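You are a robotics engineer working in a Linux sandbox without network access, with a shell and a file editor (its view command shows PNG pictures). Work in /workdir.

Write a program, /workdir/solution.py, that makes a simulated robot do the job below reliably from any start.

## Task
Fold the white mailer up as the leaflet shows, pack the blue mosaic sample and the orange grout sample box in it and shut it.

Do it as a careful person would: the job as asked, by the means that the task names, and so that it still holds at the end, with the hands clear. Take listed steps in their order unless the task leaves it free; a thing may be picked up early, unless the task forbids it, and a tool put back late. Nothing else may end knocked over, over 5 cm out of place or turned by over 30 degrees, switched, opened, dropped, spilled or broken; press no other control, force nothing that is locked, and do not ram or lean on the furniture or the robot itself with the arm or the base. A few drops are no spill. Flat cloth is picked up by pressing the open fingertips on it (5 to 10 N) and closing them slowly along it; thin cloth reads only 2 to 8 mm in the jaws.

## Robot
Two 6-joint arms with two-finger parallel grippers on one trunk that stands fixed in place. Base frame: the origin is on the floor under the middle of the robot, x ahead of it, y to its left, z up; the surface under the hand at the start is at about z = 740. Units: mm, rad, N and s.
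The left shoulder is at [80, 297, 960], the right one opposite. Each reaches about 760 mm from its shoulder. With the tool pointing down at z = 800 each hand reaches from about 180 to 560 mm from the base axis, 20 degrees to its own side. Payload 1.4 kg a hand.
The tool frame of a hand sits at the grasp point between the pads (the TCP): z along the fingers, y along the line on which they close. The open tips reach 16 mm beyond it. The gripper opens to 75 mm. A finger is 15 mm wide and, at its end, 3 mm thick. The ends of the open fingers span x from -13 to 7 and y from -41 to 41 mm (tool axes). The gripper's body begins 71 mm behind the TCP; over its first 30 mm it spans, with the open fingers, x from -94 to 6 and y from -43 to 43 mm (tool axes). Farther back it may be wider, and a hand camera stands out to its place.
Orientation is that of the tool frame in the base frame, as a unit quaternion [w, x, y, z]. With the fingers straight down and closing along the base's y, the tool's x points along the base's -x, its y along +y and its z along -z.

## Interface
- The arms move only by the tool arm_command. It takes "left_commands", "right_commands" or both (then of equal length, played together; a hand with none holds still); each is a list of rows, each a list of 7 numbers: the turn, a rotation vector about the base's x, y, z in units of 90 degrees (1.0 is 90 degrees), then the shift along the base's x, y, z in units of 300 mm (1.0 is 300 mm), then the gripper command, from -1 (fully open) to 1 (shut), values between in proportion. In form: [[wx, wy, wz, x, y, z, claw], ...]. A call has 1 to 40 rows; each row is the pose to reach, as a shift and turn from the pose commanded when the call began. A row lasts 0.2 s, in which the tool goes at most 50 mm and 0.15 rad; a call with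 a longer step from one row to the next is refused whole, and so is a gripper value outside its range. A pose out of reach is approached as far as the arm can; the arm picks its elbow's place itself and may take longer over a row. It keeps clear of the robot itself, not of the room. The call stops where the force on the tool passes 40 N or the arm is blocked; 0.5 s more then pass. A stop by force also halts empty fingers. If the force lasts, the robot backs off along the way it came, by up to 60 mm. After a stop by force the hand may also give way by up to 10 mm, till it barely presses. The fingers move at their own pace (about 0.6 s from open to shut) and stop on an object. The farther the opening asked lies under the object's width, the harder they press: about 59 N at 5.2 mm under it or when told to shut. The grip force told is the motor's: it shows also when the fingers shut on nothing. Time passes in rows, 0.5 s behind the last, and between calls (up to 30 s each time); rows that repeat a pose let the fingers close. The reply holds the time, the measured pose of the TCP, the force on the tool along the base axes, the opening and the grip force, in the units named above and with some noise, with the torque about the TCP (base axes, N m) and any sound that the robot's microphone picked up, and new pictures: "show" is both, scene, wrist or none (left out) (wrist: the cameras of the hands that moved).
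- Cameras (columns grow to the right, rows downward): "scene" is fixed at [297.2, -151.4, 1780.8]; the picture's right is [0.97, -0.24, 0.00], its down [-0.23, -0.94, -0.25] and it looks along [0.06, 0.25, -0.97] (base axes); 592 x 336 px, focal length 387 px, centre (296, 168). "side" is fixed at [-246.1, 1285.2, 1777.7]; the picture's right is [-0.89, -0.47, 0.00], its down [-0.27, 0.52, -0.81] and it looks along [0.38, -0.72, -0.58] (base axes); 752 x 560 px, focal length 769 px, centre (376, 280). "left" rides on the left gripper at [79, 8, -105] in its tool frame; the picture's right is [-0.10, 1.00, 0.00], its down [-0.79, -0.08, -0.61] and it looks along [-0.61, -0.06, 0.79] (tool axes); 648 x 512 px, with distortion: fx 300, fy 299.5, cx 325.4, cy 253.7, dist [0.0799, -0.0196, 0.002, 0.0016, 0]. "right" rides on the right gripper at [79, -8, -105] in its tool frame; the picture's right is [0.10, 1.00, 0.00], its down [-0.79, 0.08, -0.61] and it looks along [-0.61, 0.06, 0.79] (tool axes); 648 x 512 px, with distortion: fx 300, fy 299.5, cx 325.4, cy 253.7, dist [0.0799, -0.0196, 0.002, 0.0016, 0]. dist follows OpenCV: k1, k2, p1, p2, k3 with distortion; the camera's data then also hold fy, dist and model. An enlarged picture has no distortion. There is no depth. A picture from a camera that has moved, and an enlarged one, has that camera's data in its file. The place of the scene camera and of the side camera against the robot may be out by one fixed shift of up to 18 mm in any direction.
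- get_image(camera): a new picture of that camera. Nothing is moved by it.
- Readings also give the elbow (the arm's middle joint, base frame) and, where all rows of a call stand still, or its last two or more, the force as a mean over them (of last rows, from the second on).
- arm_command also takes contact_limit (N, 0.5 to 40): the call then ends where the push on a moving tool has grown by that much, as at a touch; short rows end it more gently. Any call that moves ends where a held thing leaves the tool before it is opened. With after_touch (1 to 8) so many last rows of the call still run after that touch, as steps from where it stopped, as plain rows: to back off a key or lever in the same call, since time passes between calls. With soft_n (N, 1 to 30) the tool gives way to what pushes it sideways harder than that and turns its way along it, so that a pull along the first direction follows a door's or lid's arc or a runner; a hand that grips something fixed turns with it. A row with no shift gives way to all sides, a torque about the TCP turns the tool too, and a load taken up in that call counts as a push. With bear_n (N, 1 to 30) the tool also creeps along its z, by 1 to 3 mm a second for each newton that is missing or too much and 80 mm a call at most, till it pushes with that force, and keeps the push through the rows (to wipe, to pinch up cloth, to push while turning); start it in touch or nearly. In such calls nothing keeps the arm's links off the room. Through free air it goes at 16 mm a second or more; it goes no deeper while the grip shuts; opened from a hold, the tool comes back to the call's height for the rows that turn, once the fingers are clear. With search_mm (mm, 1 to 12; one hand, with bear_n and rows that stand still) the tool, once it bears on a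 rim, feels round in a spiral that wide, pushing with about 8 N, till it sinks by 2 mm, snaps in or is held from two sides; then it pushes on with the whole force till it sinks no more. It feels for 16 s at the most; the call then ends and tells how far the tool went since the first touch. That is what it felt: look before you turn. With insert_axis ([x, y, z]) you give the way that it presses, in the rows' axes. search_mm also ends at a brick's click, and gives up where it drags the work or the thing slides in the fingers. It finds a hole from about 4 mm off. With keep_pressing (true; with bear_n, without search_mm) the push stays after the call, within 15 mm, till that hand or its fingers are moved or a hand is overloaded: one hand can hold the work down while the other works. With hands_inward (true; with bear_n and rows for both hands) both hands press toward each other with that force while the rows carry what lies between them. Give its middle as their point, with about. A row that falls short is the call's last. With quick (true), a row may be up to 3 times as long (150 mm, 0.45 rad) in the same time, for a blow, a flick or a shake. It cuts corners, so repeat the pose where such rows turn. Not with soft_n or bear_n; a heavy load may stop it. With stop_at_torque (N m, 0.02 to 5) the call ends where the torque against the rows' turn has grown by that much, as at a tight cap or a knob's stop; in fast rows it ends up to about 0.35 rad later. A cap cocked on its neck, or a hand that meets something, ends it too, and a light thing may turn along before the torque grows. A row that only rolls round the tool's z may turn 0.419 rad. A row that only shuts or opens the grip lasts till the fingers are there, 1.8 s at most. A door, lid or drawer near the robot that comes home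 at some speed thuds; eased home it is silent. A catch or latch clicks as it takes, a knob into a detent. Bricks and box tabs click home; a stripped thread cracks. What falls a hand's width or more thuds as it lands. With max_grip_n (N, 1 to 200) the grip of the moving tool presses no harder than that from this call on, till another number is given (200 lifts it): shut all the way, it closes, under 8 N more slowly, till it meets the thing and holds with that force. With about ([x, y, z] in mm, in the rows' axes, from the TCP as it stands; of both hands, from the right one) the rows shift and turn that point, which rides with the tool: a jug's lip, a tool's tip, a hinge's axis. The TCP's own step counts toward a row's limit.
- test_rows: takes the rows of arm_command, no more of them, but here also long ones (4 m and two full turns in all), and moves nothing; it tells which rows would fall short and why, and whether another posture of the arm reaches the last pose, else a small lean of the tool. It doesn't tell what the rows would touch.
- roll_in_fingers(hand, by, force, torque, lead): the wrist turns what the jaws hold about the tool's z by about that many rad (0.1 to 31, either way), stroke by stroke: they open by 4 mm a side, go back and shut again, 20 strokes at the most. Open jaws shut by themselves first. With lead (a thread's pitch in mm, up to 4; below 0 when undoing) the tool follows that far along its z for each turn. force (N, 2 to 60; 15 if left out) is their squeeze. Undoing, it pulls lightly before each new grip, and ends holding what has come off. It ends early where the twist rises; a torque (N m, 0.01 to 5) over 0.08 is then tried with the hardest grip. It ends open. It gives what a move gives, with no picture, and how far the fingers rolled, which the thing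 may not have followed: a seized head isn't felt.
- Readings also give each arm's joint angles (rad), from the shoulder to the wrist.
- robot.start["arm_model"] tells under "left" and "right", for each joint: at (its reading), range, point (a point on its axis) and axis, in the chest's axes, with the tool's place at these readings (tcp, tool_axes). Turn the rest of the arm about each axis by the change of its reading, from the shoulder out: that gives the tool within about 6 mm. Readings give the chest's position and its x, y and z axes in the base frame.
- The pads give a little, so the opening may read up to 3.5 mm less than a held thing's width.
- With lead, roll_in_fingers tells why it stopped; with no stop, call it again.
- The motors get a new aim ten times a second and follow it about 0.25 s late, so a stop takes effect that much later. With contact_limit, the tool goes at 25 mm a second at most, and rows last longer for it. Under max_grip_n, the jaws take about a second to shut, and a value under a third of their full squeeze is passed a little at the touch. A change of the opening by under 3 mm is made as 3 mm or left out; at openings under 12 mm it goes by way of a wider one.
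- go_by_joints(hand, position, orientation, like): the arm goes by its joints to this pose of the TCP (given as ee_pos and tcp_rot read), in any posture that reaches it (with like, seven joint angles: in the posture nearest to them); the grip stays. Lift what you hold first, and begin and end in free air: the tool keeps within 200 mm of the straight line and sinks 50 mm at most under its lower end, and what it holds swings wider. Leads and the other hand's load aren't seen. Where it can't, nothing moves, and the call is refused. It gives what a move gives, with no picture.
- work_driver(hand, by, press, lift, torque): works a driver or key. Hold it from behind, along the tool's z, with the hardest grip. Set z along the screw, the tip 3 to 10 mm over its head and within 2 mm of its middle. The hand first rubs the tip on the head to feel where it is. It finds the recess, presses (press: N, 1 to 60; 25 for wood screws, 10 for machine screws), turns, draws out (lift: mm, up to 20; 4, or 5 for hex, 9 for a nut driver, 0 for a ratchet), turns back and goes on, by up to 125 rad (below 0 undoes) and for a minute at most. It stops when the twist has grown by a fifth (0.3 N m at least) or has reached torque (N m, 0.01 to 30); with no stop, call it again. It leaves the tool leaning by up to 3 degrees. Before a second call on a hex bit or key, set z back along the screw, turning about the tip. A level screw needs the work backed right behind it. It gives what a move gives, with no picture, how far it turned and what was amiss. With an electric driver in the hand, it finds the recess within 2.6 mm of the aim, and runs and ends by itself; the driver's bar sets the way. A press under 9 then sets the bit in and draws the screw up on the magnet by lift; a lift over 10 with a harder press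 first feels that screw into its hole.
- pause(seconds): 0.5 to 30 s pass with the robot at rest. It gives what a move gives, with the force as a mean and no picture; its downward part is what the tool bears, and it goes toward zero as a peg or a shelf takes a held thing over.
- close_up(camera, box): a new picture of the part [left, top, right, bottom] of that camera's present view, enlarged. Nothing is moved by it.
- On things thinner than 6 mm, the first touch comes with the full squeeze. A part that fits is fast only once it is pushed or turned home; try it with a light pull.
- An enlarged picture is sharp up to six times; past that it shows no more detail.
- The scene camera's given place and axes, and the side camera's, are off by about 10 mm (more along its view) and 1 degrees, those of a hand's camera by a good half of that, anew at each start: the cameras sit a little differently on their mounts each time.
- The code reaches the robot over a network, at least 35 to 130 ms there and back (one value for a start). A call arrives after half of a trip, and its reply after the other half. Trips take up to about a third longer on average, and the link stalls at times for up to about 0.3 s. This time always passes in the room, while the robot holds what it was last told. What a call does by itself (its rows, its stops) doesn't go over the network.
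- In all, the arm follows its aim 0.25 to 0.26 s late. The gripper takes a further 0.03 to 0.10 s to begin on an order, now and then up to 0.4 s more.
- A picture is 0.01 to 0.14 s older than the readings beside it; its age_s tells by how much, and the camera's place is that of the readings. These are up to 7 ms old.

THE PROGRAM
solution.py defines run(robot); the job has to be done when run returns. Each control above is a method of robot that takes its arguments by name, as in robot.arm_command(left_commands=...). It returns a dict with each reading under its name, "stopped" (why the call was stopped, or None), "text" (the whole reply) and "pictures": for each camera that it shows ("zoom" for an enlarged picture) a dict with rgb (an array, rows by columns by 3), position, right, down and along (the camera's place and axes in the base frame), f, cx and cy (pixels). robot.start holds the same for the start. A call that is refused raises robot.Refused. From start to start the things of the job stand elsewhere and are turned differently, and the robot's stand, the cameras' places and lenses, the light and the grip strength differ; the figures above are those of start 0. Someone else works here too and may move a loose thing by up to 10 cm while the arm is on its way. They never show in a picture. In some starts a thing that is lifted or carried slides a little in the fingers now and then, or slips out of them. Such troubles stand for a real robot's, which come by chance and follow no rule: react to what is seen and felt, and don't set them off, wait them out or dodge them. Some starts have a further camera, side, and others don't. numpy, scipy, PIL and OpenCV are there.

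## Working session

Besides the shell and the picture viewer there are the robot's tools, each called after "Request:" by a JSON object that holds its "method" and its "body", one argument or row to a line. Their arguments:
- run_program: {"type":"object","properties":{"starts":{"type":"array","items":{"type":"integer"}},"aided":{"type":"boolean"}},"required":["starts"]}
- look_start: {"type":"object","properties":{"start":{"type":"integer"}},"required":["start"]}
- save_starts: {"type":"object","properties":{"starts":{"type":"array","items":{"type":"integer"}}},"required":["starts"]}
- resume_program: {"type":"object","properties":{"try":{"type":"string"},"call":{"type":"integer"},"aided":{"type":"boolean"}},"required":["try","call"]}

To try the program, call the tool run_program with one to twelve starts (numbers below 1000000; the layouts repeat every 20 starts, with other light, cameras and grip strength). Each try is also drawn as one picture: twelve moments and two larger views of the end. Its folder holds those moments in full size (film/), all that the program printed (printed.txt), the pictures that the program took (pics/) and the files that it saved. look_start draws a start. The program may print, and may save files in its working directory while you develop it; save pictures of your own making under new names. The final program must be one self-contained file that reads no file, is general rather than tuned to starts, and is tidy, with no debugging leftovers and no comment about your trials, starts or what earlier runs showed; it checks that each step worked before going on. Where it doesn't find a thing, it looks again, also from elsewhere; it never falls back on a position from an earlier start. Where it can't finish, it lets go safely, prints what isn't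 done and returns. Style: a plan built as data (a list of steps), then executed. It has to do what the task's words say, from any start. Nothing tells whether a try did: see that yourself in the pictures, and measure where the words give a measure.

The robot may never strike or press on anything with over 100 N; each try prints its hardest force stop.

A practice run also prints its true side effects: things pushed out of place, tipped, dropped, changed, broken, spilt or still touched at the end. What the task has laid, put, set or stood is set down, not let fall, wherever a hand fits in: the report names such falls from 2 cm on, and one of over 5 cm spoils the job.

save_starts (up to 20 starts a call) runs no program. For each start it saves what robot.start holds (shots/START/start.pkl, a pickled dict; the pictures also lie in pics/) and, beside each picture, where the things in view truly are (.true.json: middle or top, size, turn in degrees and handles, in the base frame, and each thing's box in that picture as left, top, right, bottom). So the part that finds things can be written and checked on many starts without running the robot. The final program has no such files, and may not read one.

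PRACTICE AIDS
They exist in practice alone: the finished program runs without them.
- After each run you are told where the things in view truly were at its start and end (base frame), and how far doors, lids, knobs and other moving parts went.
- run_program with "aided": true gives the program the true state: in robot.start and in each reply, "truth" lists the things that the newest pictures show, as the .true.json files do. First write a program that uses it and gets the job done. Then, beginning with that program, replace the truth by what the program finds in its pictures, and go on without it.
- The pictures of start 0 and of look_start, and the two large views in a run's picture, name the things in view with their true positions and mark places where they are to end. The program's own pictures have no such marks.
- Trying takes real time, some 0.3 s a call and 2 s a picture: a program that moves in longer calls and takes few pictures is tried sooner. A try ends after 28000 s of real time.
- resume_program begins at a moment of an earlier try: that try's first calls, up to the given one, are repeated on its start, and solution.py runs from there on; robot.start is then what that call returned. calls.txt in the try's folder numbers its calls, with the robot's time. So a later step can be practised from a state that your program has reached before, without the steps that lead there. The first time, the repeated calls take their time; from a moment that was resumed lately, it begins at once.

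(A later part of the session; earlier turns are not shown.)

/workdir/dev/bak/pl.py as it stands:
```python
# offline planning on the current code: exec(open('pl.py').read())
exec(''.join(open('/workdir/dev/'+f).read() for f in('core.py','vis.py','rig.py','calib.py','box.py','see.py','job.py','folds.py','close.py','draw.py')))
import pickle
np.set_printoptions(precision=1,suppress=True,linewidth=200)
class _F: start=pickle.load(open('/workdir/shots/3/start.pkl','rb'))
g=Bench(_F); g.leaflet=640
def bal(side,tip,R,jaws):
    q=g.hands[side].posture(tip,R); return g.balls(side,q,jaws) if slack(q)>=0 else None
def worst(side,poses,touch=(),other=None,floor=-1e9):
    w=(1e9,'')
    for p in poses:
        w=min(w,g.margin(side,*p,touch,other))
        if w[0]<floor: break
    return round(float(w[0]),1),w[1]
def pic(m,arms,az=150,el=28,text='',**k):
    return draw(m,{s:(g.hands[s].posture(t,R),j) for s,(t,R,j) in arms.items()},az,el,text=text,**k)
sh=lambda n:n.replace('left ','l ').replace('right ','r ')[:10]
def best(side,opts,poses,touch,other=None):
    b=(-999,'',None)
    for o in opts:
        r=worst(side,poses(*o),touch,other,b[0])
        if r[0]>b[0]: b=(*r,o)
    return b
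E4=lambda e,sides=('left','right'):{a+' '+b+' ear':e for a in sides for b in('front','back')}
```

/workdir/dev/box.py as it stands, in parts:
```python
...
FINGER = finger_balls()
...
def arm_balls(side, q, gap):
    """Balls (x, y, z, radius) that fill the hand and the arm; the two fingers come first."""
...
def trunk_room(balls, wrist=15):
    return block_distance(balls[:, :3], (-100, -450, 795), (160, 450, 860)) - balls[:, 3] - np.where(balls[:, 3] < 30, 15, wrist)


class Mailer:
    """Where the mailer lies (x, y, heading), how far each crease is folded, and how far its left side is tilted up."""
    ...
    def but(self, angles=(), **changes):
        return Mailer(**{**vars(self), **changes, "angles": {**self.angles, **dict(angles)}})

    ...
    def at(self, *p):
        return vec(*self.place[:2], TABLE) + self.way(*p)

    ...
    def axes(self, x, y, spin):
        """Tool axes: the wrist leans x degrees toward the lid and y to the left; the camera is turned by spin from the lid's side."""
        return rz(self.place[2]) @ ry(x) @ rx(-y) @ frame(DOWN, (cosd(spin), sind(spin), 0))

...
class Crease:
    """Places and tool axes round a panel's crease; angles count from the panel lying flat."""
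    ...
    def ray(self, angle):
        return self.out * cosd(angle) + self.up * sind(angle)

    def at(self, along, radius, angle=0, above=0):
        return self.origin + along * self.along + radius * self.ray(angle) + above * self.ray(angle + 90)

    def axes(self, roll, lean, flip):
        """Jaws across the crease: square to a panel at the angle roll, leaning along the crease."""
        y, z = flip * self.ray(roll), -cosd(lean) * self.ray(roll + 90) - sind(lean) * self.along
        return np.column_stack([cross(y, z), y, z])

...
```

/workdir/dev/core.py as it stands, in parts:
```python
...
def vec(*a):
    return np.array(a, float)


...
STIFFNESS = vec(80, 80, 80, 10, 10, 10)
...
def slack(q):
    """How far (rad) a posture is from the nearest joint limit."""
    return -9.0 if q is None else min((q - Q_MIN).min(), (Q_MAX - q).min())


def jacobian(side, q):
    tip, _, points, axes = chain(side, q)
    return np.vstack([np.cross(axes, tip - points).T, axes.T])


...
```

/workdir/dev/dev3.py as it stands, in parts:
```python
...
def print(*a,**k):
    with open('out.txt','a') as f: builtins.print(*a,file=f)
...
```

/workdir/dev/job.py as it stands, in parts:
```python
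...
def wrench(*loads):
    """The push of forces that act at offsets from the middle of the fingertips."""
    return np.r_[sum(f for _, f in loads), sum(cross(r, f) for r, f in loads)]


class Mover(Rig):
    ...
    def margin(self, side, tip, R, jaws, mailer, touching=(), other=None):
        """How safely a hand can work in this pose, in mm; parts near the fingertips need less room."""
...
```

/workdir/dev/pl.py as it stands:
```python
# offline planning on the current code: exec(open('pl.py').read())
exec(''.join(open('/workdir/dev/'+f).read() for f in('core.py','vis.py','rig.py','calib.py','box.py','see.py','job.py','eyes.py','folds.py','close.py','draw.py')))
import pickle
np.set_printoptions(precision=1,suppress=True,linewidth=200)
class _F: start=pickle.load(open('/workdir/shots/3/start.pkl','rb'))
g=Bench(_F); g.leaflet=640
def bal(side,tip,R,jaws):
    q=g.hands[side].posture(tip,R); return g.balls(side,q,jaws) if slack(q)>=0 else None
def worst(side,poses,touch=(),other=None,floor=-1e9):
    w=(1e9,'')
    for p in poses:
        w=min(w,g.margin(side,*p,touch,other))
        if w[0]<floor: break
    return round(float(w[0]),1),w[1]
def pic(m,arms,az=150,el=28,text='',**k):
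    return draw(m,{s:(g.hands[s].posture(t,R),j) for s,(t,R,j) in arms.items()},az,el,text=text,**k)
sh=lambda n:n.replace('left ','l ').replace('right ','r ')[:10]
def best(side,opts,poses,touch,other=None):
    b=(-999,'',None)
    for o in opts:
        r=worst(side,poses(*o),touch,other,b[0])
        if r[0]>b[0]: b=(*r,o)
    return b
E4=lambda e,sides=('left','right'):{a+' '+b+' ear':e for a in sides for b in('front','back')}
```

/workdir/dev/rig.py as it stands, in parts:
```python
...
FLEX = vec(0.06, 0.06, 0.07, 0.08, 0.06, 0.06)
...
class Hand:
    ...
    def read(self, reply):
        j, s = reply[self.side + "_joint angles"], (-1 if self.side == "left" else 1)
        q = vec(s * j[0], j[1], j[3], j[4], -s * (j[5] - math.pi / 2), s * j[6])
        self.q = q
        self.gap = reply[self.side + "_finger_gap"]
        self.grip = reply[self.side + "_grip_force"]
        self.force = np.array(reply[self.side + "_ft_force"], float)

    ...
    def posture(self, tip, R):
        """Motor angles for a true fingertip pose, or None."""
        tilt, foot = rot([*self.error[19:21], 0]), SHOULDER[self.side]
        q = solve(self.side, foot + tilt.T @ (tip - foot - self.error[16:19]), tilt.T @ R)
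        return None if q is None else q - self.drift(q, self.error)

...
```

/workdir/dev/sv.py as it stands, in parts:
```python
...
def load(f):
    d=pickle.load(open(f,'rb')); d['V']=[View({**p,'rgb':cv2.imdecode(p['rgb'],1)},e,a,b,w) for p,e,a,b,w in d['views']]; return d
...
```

```bash
cd /workdir/runs; grep -v "^left_\|^right_\|^chest\|^stops" 076_start39/out.txt | awk '/^STEP 12/,/^STEP 14/' | cut -c1-200; awk '/^STEP 19/,/^END/' 076_start39/out.txt | cut -c1-200 | head -12; tail -25 076_start39/out.txt | cut -c1-150 | grep -v "^right\|^chest"; cat > /tmp/a.py <<'E'
exec(open('/workdir/dev/pl.py').read())
for j in ([0.499, 0.295, 0.0, 2.564, -0.15, 1.871, 0.689],):
    s=-1; q=vec(s*j[0],j[1],j[3],j[4],-s*(j[5]-math.pi/2),s*j[6]); b=arm_balls('left',q,9); r=trunk_room(b); k=r.argmin(); print(r.min(),k-2*len(FINGER),b[k])
for st in (21,24,28,39):
  for k in (19,20,24,27):
    try: d=pickle.load(open('/workdir/runs/076_start%d/state_%d.pkl'%(st,k),'rb'))
    except: continue
    h=d['hands']['left']; print(st,k,trunk_room(arm_balls('left',h['q'],9)).min().round(1),trunk_room(arm_balls('left',h['aim'],9)).min().round(1),np.degrees(h['error'][:6]))
E
python3 /tmp/a.py
```

```text
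STEP 12 hold the left side call 324
329    holds l tip [-16.6  99.6  16.8] err [0. 0. 0.] rot [0. 0. 0.] F [-7.1 -0.7 12.8] rd [-0.3  0.7  0. ] gap 8.5 grip 52.2
330    T holds (array([-0.8, -1.1,  0.2]), 0) 
STEP 13 turn the right ears to the right hand call 330
336    pinned l tip [-16.2 142.1  16.6] err [0. 0. 0.] rot [ 0.6 -2.1  0.4] F [-4.4 -0.9 -8.1] rd [-1.8 -1.5 17.5] gap 8.5 grip 52.2
338 t=476 look 2 250/338 [399.1 255.7  -1.9] err [0.5 0.3 0. ] dbt 1.5 
STEP 14 fold the right back ear in call 338
STEP 19 slide the mailer to the samples call 430
TEXT 435 ["left hand out of reach, approached as far as the arm can: row 1 (row 1: the arm would meet the robot's body; short by 13.0 mm and 0.035 rad)"]
slide the mailer to the samples: the arm was stopped: t: 609.3
left_ee_pos: [340.4, 181.4, 769.0]
left_tcp_rot: [0.287, -0.133, 0.949, 0.01]
left_ft_force: [-0.2, -0.3, 7.3]
left_torque: [0.2, -0.61, 0.15]
left_finger_gap: 8.5
left_grip_force: 52.1
left_joint angles: [0.501, 0.279, 0.0, 2.559, -0.169, 1.923, 0.695]
left_elbow: [141.2, 255.0, 1214.0]
left hand out of reach, approached as far as the arm can: row 1 (row 1: the arm would meet the robot's body; short by 13.0 mm and 0.035 rad)
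left joints allow a turn about the tool's z of: [0.0, -1.396]
FAILED 19
TEXT 446 ["left hand out of reach, approached as far as the arm can: row 1 (row 1: the arm would meet the robot's body; short by 24.0 mm and 0.035 rad
eft_joint angles: [0.499, 0.295, 0.0, 2.564, -0.15, 1.871, 0.689]
left_elbow: [145.2, 254.0, 1213.0]
left hand out of reach, approached as far as the arm can: row 1 (row 1: the arm would meet the robot's body; short by 24.0 mm and 0.035 rad)
left joints allow a turn about the tool's z of: [0.0, -1.396]

-0.24817802097197728 31 [196.8 159.2 820.7  22. ]
21 19 46.5 6.8 [ 1.1 -1.   1.5  2.7  1.1 -0.1]
21 20 22.4 1.8 [ 1.1 -1.   1.5  2.7  1.1 -0.1]
21 24 33.2 33.3 [ 1.1 -1.   1.5  2.7  1.1 -0.1]
21 27 44.1 10.8 [ 1.1 -1.   1.5  2.7  1.1 -0.1]
24 19 32.9 1.9 [ 0.1 -0.5  0.8 -0.7  3.1  3.3]
24 20 9.7 0.8 [ 0.1 -0.5  0.8 -0.7  3.1  3.3]
24 24 20.8 23.7 [ 0.1 -0.5  0.8 -0.7  3.1  3.3]
24 27 32.3 4.0 [ 0.1 -0.5  0.8 -0.7  3.1  3.3]
28 19 38.5 2.8 [0.  0.4 0.1 2.2 0.8 3.6]
28 20 18.1 1.5 [0.  0.4 0.1 2.2 0.8 3.6]
28 24 28.2 29.6 [0.  0.4 0.1 2.2 0.8 3.6]
28 27 36.3 2.0 [0.  0.4 0.1 2.2 0.8 3.6]
39 19 9.4 9.4 [-0.6 -0.4  1.   0.9  2.5  0.8]
```

```bash
cd /workdir/runs; for s in 22 21 26; do echo == $s; awk '/^STEP 4 /,/^STEP 5 /' 076_start$s/out.txt | cut -c1-200;  awk '/^STEP 8 /,/^STEP 11 /' 076_start$s/out.txt | cut -c1-200 | head -26; done
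```

```text
== 22
STEP 4 crease the back wall call 111
   choose right 16 ('trunk', (-106, 103, -69))
116    wing grip r tip [ 118.  -106.    87.5] err [-1.8  0.  -0.6] rot [0.1 0.2 0.3] F [ 0.1  0.1 -0.9] rd [ 2.9  2.9 -0.7] gap 2.1 grip 52.4
   choose left 20 ('lid', (-35, 15, 225))
122 t=169 look 2 350/408 [435.8 262.5 -15.2] err [-0.4 -2.  -0.5] dbt 1.4 B=53(52)~1
136    T held (array([-3.6,  3. ,  1.5]), 1) B=139.0 LBE=-7.9 L=8.9 RBE=-7.5 RW=2.7
137    back r tip [  67.6 -105.   102.3] err [ 0.2  1.  -0.7] rot [ 0.1 -0.5  0. ] F [-0.8 -2.8 -3.9] rd [-2.4 -2.6  6.1] gap 2.1 grip 51.9
138    T  (array([-7.6,  3. ,  2.5]), 1) B=85.7 LBE=-1.5 L=-0.6 RBE=-1.1
143 t=205 look 3 495/631 [427.5 264.3 -13.4] err [-0.7 -1.1 -0.8] dbt 1.3 B=80(80)~0 L=-0(-0)~1 LBE=-1(?) RBE=-2(-1)
STEP 5 lift a front ear call 143
STEP 8 fold the left back ear in call 200
   choose left 14 ('table', (0, 0, 0))
212    T ear (array([ 1.6, -2.4,  0.2]), 0) B=71.1 LBE=153.9
219 t=320 look 3 418/513 [403.6 225.2  -1.1] err [ 0.1 -0.1 -0.5] dbt 0.9 B=72(?)~0 LBE=90(90)~0
STEP 9 fold the left front ear in call 219
   choose left 14 ('front', (0, -7, -12))
231    T ear (array([-0.1,  0.1,  0.5]), 0) LFE=157.9
238 t=344 look 3 401/477 [403.6 224.8  -1.2] err [ 0.2 -0.4 -0.5] dbt 0.9 LFE=93(93)~0
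STEP 10 stand the back wall upright call 238
   choose left 26 ('left wing', (-27, 0, 270))
243    stood l tip [31.8 98.4 61.3] err [-1.1 -1.5  2.4] rot [-0.7 -0.2 -0.2] F [-1.   0.4 -2.6] rd [2.6 0.8 4.9] gap 0.0 grip 38.6
244    T stood (array([-0.2,  0.4,  0.5]), 0) B=92.1 LBE=93.5
249 t=355 look 3 359/442 [403.7 225.4  -1.1] err [ 0.2  0.1 -0.4] dbt 0.9 B=81(80)~0
stand the back wall upright: the back wall does not stand upright
252 t=359 look 2 393/471 [403.8 224.1  -1.2] err [ 0.3 -1.2 -0.5] dbt 1.4 
   choose left 26 ('left wing', (-27, 0, 270))
255    stood l tip [31.7 98.2 61.5] err [-1.2 -1.9  2.5] rot [-0.5 -0.2 -0.2] F [-1.4  0.5 -1.8] rd [ 2.3 -0.5  3.1] gap 0.0 grip 38.6
256    T stood (array([-0.3,  1.2,  0.5]), 0) B=92.1 LBE=93.3
261 t=369 look 3 359/441 [403.1 225.4  -1. ] err [-0.4  0.2 -0.3] dbt 0.9 B=81(80)~0
stand the back wall upright: the back wall does not stand upright
264 t=372 look 2 395/472 [403.6 224.   -1.1] err [ 0.2 -1.3 -0.4] dbt 1.4 
   choose left 25 ('left wing', (-27, 0, 270))
268    stood l tip [32.4 98.9 61.5] err [-0.5 -1.2  2.6] rot [-0.3  0.1 -0.2] F [-1.1  0.4 -1.6] rd [ 2.8 -1.1  4.2] gap 0.0 grip 38.7
269    T stood (array([-0.2,  1.3,  0.4]), 0) B=92.1
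274 t=383 look 3 364/441 [403.2 224.8  -1. ] err [-0.2 -0.5 -0.3] dbt 0.9 B=81(80)~0
stand the back wall upright: the back wall does not stand upright
== 21
STEP 4 crease the back wall call 109
   choose right 15 ('trunk', (-106, 103, -69))
114    wing grip r tip [ 115.4 -106.1   90.3] err [-1.4 -0.1  0.3] rot [0.  0.4 0.3] F [0.5 0.1 0.2] rd [ 1.5  3.8 -0.3] gap 2.0 grip 57.0
   choose left 21 ('lid', (-35, 15, 225))
120 t=161 look 2 344/386 [437.8 268.  -16.5] err [ 0.1 -0.9 -0.3] dbt 1.5 B=54(54)~0 L=5(6)
134    T held (array([-2.3,  6.8,  2.3]), 0) B=141.1 LBE=-12.3 L=8.4 RBE=-10.8 RW=2.4
135    back r tip [  65.7 -103.3  106.5] err [-1.7  2.8  2.5] rot [ 0.9 -0.8  0.7] F [-0.8 -3.1 -4.7] rd [-0.7 -0.3  5.5] gap 2.0 grip 56.8
136    T  (array([-3.3,  4.8,  2.3]), 1) B=87.8 L=-1.6 RBE=-1.2
141 t=196 look 3 420/548 [436.8 270.9 -15.4] err [ 3.2 -1.9 -0.1] dbt 1.3 F=5(1) B=81(82)~1 L=-1(-1)~1 LBE=-15(-2) RBE=-17(-1)
STEP 5 lift a front ear call 141
STEP 8 fold the left back ear in call 207
   choose left 16 ('table', (0, 0, 0))
219    T ear (array([ 1.1,  0.1, -0.2]), 0) B=73.5 LBE=155.9 LFE=14.1
226 t=314 look 3 471/514 [401.9 222.8  -0.4] err [-0.1 -1.  -0.1] dbt 0.9 B=74(?)~0 LBE=92(92)~0
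STEP 9 fold the left front ear in call 226
   choose left 13 ('front', (0, -7, -12))
238    T ear (array([0.1, 1. , 0.1]), 0) LFE=155.1
245 t=337 look 3 467/503 [401.4 222.3  -0.6] err [-0.6 -1.5 -0.3] dbt 0.9 LFE=91(91)~0
STEP 10 stand the back wall upright call 245
   choose left 15 ('left wing', (-20, 0, 270))
249    stood l tip [33.2 98.5 62. ] err [ 0.2 -0.6  3. ] rot [-0.6 -0.2 -0.3] F [-0.7  0.2 -3.2] rd [ 3.  -1.1  4.3] gap 0.0 grip 41.3
250    T stood (array([0.6, 1.5, 0.3]), 0) B=92.1 LBE=95.3
255 t=346 look 3 369/418 [400.9 223.3  -0.5] err [-1.2 -0.5 -0.3] dbt 0.9 B=82(82)~0
stand the back wall upright: the back wall does not stand upright
258 t=350 look 2 356/397 [402.  223.4  -0.5] err [ 0.  -0.4 -0.3] dbt 1.5 
   choose left 25 ('left wing', (-27, 0, 270))
263    stood l tip [32.  96.8 61.7] err [-1.  -1.9  2.8] rot [-0.6 -0.6 -0.2] F [-2.   0.5 -2. ] rd [2.9 0.3 2.8] gap 0.0 grip 41.3
264    T stood (array([-0. ,  0.4,  0.3]), 0) B=92.1 LBE=96.6
269 t=361 look 3 377/432 [400.7 223.   -0.5] err [-1.3 -0.8 -0.3] dbt 0.9 B=82(82)~0
STEP 11 fold and lock the left side call 269
== 26
STEP 4 crease the back wall call 104
   choose right 20 ('table', (-106, 103, -69))
110    wing grip r tip [ 115.4 -107.9   88.1] err [-1.6 -1.9 -1.7] rot [-0.2  0.4 -0.1] F [-0.5  0.4 -0.9] rd [1.9 0.6 0.2] gap 2.1 grip 59.3
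   choose left 18 ('lid', (-35, 15, 225))
115 t=170 look 1 198/210 [441.4 260.7 -11.4] err [-0.4 -0.3 -0.2] dbt 2.0 B=56(55)~1
129    T held (array([-5.6, -0.6,  1.2]), 0) B=141.7 LBE=-13.2 L=7.2 RBE=-11.9
130    back r tip [  64.4 -108.6  100.2] err [-2.9 -0.7 -1.9] rot [-0.1 -0.1  0.3] F [-0.7 -2.4 -4.4] rd [-1.7 -0.7  4.9] gap 2.1 grip 58.7
131    T  (array([-7.6,  0.5,  1.2]), 0) B=86.3 LBE=-2.2 L=-1.3 RBE=-2.2
135 t=205 look 2 312/372 [431.8 262.  -10.6] err [-1.1  0.8  0.6] dbt 1.6 B=83(82)~1 L=-1(-1)~1 LBE=-1(?) RBE=-5(-2) RW=-4(1)
STEP 5 lift a front ear call 135
STEP 8 fold the left back ear in call 192
   choose left 16 ('left front ear', (0, 0, 0))
204    T ear (array([ 0.3, -1.9, -0.6]), 0) B=73.5 LBE=156.6
210 t=318 look 2 287/331 [401.2 224.5  -0.4] err [ 0.1 -0.3  0.7] dbt 1.0 B=74(?)~1 LBE=93(92)~0
STEP 9 fold the left front ear in call 210
   choose left 14 ('left back ear', (0, -7, -12))
222    T ear (array([-0.1,  0.3, -0.7]), 0) LFE=156.0
228 t=340 look 2 279/304 [400.9 224.3  -0.3] err [-0.2 -0.5  0.8] dbt 1.0 LFE=91(92)~1
STEP 10 stand the back wall upright call 228
   choose left 25 ('left wing', (-27, 0, 270))
232    stood l tip [32.7 97.8 60.9] err [-0.3 -1.2  2. ] rot [-0.3 -0.2 -0.4] F [-1.7  0.5 -1.1] rd [2.3 0.4 2.9] gap 0.0 grip 0.1
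233    T stood (array([ 0.2,  0.5, -0.8]), 0) B=92.1
237 t=350 look 2 203/246 [399.8 225.5  -0.3] err [-1.3  0.7  0.8] dbt 1.0 B=84(83)~1
STEP 11 fold and lock the left side call 237
```

```bash
cd /workdir/runs; grep -h -A12 "^STEP 4 " 076_start{24,28,30,39}/out.txt 075_start*/out.txt | grep "look 2\|look 1\|held\|choose right" | cut -c1-130 | head -30; cd ../dev; cat > /tmp/a.py <<'E'
exec(open('/workdir/dev/pl.py').read())
def ev(m,along,radius,lean,angle=149,torque=830):
    crease=Crease(m,'back'); hinge, across = crease.at(-90, 63, angle), torque / 63
    tip = crease.at(along, 63, angle) + (radius - 63) * crease.ray(angle); down = np.interp(angle, (70, 95, 110, 130, 150), (1, 6, 2 * across, 0.9 * across, 0.45 * across))
    R=crease.axes(angle-90,lean,-1); push=wrench((hinge - tip, across * crease.ray(angle + 90) - down * crease.ray(angle)))
    q=g.hands['right'].posture(tip,R)
    if slack(q)<0: return None
    lead=jacobian('right',q).T@push/1000*(1+FLEX)/STIFFNESS; s=1
    while s>0.05 and trunk_room(arm_balls('right',q+s*lead,0),27).min()<0: s*=0.9
    b=arm_balls('right',q+lead,0); r=trunk_room(b,27)
    return round(s,2),round(trunk_room(arm_balls('right',q,0),27).min()),round(r.min()),int(r.argmin()-2*len(FINGER)),np.round(lead,2).tolist(),round(100*slack(q+lead))
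for place in ((432,262,-13),(440,262,-13),(446,260,-13),(455,260,-13),(465,255,-13),(446,260,-5),(446,260,-20),(446,240,-13),(446,280,-13)):
    m=Mailer(place,{'back':56}); c=Crease(m,'back')
    print(place,ev(m,-106,103,-69),'grip',[round(g.margin('right',c.at(-106,103,56)-b*c.axes(-34,-69,-1)[:,2],c.axes(-34,-69,-1),3,m,('lid','right wing'))[0]) for b in (0,62)])
E
python3 /tmp/a.py
```

```text
   choose right 19 ('table', (-106, 103, -69))
114 t=164 look 1 169/186 [444.4 261.9 -12.7] err [-1.   0.8  0.6] dbt 2.0 B=55(54)~1
128    T held (array([-3. ,  0.2, -0.6]), 0) B=151.1 LBE=-38.8 L=-2.1 RBE=-38.8
134 t=200 look 2 331/405 [438.4 263.  -10.9] err [-1.  -0.   0.3] dbt 1.4 B=87(86)~1 L=-1(-1)~1
138 t=208 look 2 345/387 [440.9 264.1 -11.1] err [1.5 1.2 0.2] dbt 1.0 
   choose right 20 ('reach', (-106, 103, -69))
127 t=180 look 2 340/407 [442.5 261.7 -14.6] err [ 2.  -0.9 -0.4] dbt 1.4 B=56(55)~0 L=4(5)
141    T held (array([-5.1,  3.8,  1.4]), 0) B=144.1 LBE=-19.0 RBE=-18.2 RW=1.8
   choose right 21 ('right wing', (-106, 103, -69))
123 t=174 look 2 338/370 [442.8 262.9 -12.1] err [ 0.1 -0.8  0.6] dbt 1.5 B=55(54)~0
137    T held (array([-3. ,  2.9,  0.4]), 0) B=143.7 LBE=-18.0 RBE=-17.1
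   choose right 18 ('reach', (-106, 103, -69))
123 t=166 look 2 365/413 [448.4 260.9 -11.4] err [-0.2  1.5  0.5] dbt 1.5 F=-4(1) B=56(54)~0
137    T held (array([-1.8, -0.5,  0.5]), 0) B=148.4 LBE=-28.8 L=2.1 RBE=-28.5
   choose right 18 ('reach', (-106, 103, -69))
123 t=170 look 2 331/430 [445.9 258.8 -12. ] err [-0.2  1.7 -0.1] dbt 1.4 B=56(56)~1 L=5(4)
137    T held (array([-1.8, -0.7,  1.1]), 0) B=145.9 LBE=-23.0 RBE=-22.6
   choose right 20 ('table', (-106, 103, -69))
121 t=173 look 1 183/193 [439.  262.2 -12.8] err [-0.  -0.6  0.2] dbt 2.1 B=56(54)~1
135    T held (array([-2. ,  1.5,  0.8]), 0) B=149.4 LBE=-32.3 L=-0.4 RBE=-32.3
141 t=207 look 2 285/353 [435.5 264.8 -10.7] err [0.5 0.1 0.2] dbt 1.9 B=88(87)~1 L=-3(-2)~1 LBE=-12(?)
145 t=216 look 2 324/380 [436.1 266.9 -10.7] err [1.1 2.1 0.3] dbt 1.0 
   choose right 20 ('table', (-106, 103, -69))
120 t=167 look 2 326/399 [442.1 261.5 -13.1] err [-0.   2.   0.2] dbt 1.4 B=53(53)~1 L=5(5)
134    T held (array([-5. , -0.1,  0.8]), 0) B=146.0 LBE=-23.4 L=3.3 RBE=-22.9
(432, 262, -13) (0.25, 5, -15, 41, [0.01, 0.11, 0.07, 0.43, 0.04, 0.11], 63) grip [21, 47]
(440, 262, -13) (0.48, 12, -9, 41, [0.01, 0.11, 0.07, 0.44, 0.04, 0.11], 65) grip [21, 47]
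(446, 260, -13) (0.73, 17, -5, 41, [0.01, 0.11, 0.07, 0.44, 0.04, 0.11], 66) grip [21, 46]
(455, 260, -13) (1, 25, 2, 41, [0.01, 0.11, 0.07, 0.44, 0.04, 0.11], 68) grip [20, 44]
(465, 255, -13) (1, 33, 9, 41, [0.01, 0.11, 0.07, 0.44, 0.04, 0.11], 68) grip [9, 36]
(446, 260, -5) (1, 44, 19, 41, [0.01, 0.12, 0.08, 0.45, 0.03, 0.11], 69) grip [-200, -200]
(446, 260, -20) (0.05, -4, -24, 41, [0.01, 0.11, 0.07, 0.41, 0.05, 0.11], 65) grip [21, 50]
(446, 240, -13) (0.66, 15, -6, 41, [0.01, 0.11, 0.07, 0.44, 0.04, 0.11], 60) grip [21, 44]
(446, 280, -13) (0.73, 18, -4, 41, [0.01, 0.12, 0.07, 0.44, 0.04, 0.11], 71) grip [20, 47]
```

```bash
cd /workdir/dev; cat >> /tmp/a.py <<'E'
print()
res=[]
for place in product((450,456,462,468),(240,260,280,300),(-16,-13,-10,-8)):
    w=[1e9,1e9,1e9]
    for d in ((0,0,0),(3,0,2),(-6,0,-2)):
        m=Mailer(vec(*place)+d,{'back':55}); c=Crease(m,'back')
        gm=max(g.margin('right',c.at(a,r,55),c.axes(-35,l,-1),3,m,('lid','right wing'))[0] for a,r,l in [(-106, 103, -69), (-108, 100, -66), (-108, 110, -72), (-100, 100, -72)])
        e=ev(m.but(place=m.place-(5,0,0)),-106,103,-69)
        lm=max(g.margin('left',c.at(127,33,59,3),c.axes(56,l,f),56,m.but({'back':59}),('back','left back ear','left outer','left wing'))[0] for l in (0,10,-10,20,-20) for f in (1,-1))
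        w=np.minimum(w,(gm,e[2] if e else -99,lm))
    res.append((min(w[0],w[1]+8,w[2]),place,w))
for r in sorted(res,key=lambda r:-r[0])[:12]: print(r)
E
python3 /tmp/a.py | tail -12
```

```text
(np.float64(0.0), (462, 240, -13), array([ 8.7, -8. , 22.3]))
(np.float64(-1.0), (468, 280, -16), array([ 2.6, -9. , 22.3]))
(np.float64(-2.0), (468, 260, -16), array([ 16.8, -10. ,  22.3]))
(np.float64(-2.2440797402132118), (468, 240, -13), array([-2.2, -3. , 22.3]))
(np.float64(-3.0), (456, 260, -13), array([  4.5, -11. ,  22.4]))
(np.float64(-3.0), (468, 240, -16), array([ 26.4, -11. ,  22.3]))
(np.float64(-4.0), (456, 240, -13), array([ 17.1, -12. ,  22.4]))
(np.float64(-5.590588444104316), (462, 300, -16), array([ -5.6, -13. ,  22.3]))
(np.float64(-6.0), (462, 280, -16), array([ 12.2, -14. ,  22.3]))
(np.float64(-6.291497141286939), (450, 240, -10), array([-6.3, -8. , 22.5]))
(np.float64(-7.0), (450, 280, -13), array([ -1.5, -15. ,  22.4]))
(np.float64(-7.0), (462, 260, -16), array([ 24.3, -15. ,  22.3]))
```

```bash
cd /workdir/dev; sed -i '/^for place in ((432/,$d' /tmp/a.py; cat >> /tmp/a.py <<'E'
res=[]
opts=list(product((-100,-106,-112),(96,103,112,125),(-69,-74,-79,-84)))
for place in product((446,454,462),(235,260),(-16,-13,-10)):
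  for o in opts:
    a,r,l=o; w=[1e9,1e9,1e9]; why=['','']
    for d in ((3,0,2),(-6,0,-2)):
        m=Mailer(vec(*place)+d,{'back':55}); c=Crease(m,'back')
        gm=g.margin('right',c.at(a,r,55),c.axes(-35,l,-1),3,m,('lid','right wing'))
        if gm[0]<5: w[0]=gm[0]; break
        em=g.margin('right',c.at(a,r,149),c.axes(59,l,-1),3,m.but({'back':149}),('lid','right wing'))
        e=ev(m.but(place=m.place-(5,0,0)),a,r,l)
        w=np.minimum(w,(gm[0],e[2] if e else -99,em[0])); why=gm[1],em[1]
    res.append((min(w[0],w[1]+8,w[2]),place,o,np.round(w),why))
for r in sorted(res,key=lambda r:-r[0])[:14]: print(r)
E
python3 /tmp/a.py | tail -14
```

```text
(np.float64(10.441542235884526), (462, 260, -13), (-106, 96, -74), array([14.,  3., 10.]), ('table', 'table'))
(np.float64(10.435865172973195), (462, 235, -13), (-100, 96, -74), array([14.,  4., 10.]), ('table', 'table'))
(np.float64(10.0), (462, 260, -13), (-100, 112, -79), array([16.,  2., 10.]), ('table', 'reach'))
(np.float64(10.0), (462, 260, -13), (-112, 96, -74), array([14.,  2., 10.]), ('table', 'table'))
(np.float64(8.867048527520161), (462, 260, -13), (-100, 96, -74), array([ 9.,  4., 10.]), ('table', 'table'))
(np.float64(8.822091305262258), (462, 235, -13), (-106, 96, -74), array([14.,  2.,  9.]), ('table', 'reach'))
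(np.float64(8.244108044961107), (454, 235, -10), (-100, 96, -74), array([ 8.,  7., 10.]), ('table', 'reach'))
(np.float64(8.0), (446, 260, -10), (-106, 96, -74), array([ 9.,  0., 10.]), ('table', 'table'))
(np.float64(8.0), (462, 235, -13), (-100, 103, -74), array([18.,  0., 11.]), ('right wing', 'reach'))
(np.float64(8.0), (462, 260, -13), (-106, 112, -79), array([16.,  0.,  8.]), ('table', 'reach'))
(np.float64(7.789119604472905), (446, 235, -10), (-100, 96, -74), array([14.,  1.,  8.]), ('table', 'reach'))
(np.float64(7.720608186785927), (454, 235, -10), (-106, 96, -74), array([13.,  5.,  8.]), ('table', 'reach'))
(np.float64(7.493183219895427), (454, 235, -10), (-106, 103, -74), array([8., 1., 7.]), ('table', 'reach'))
(np.float64(7.30850303727027), (454, 260, -13), (-100, 103, -79), array([9., 1., 7.]), ('table', 'table'))
```

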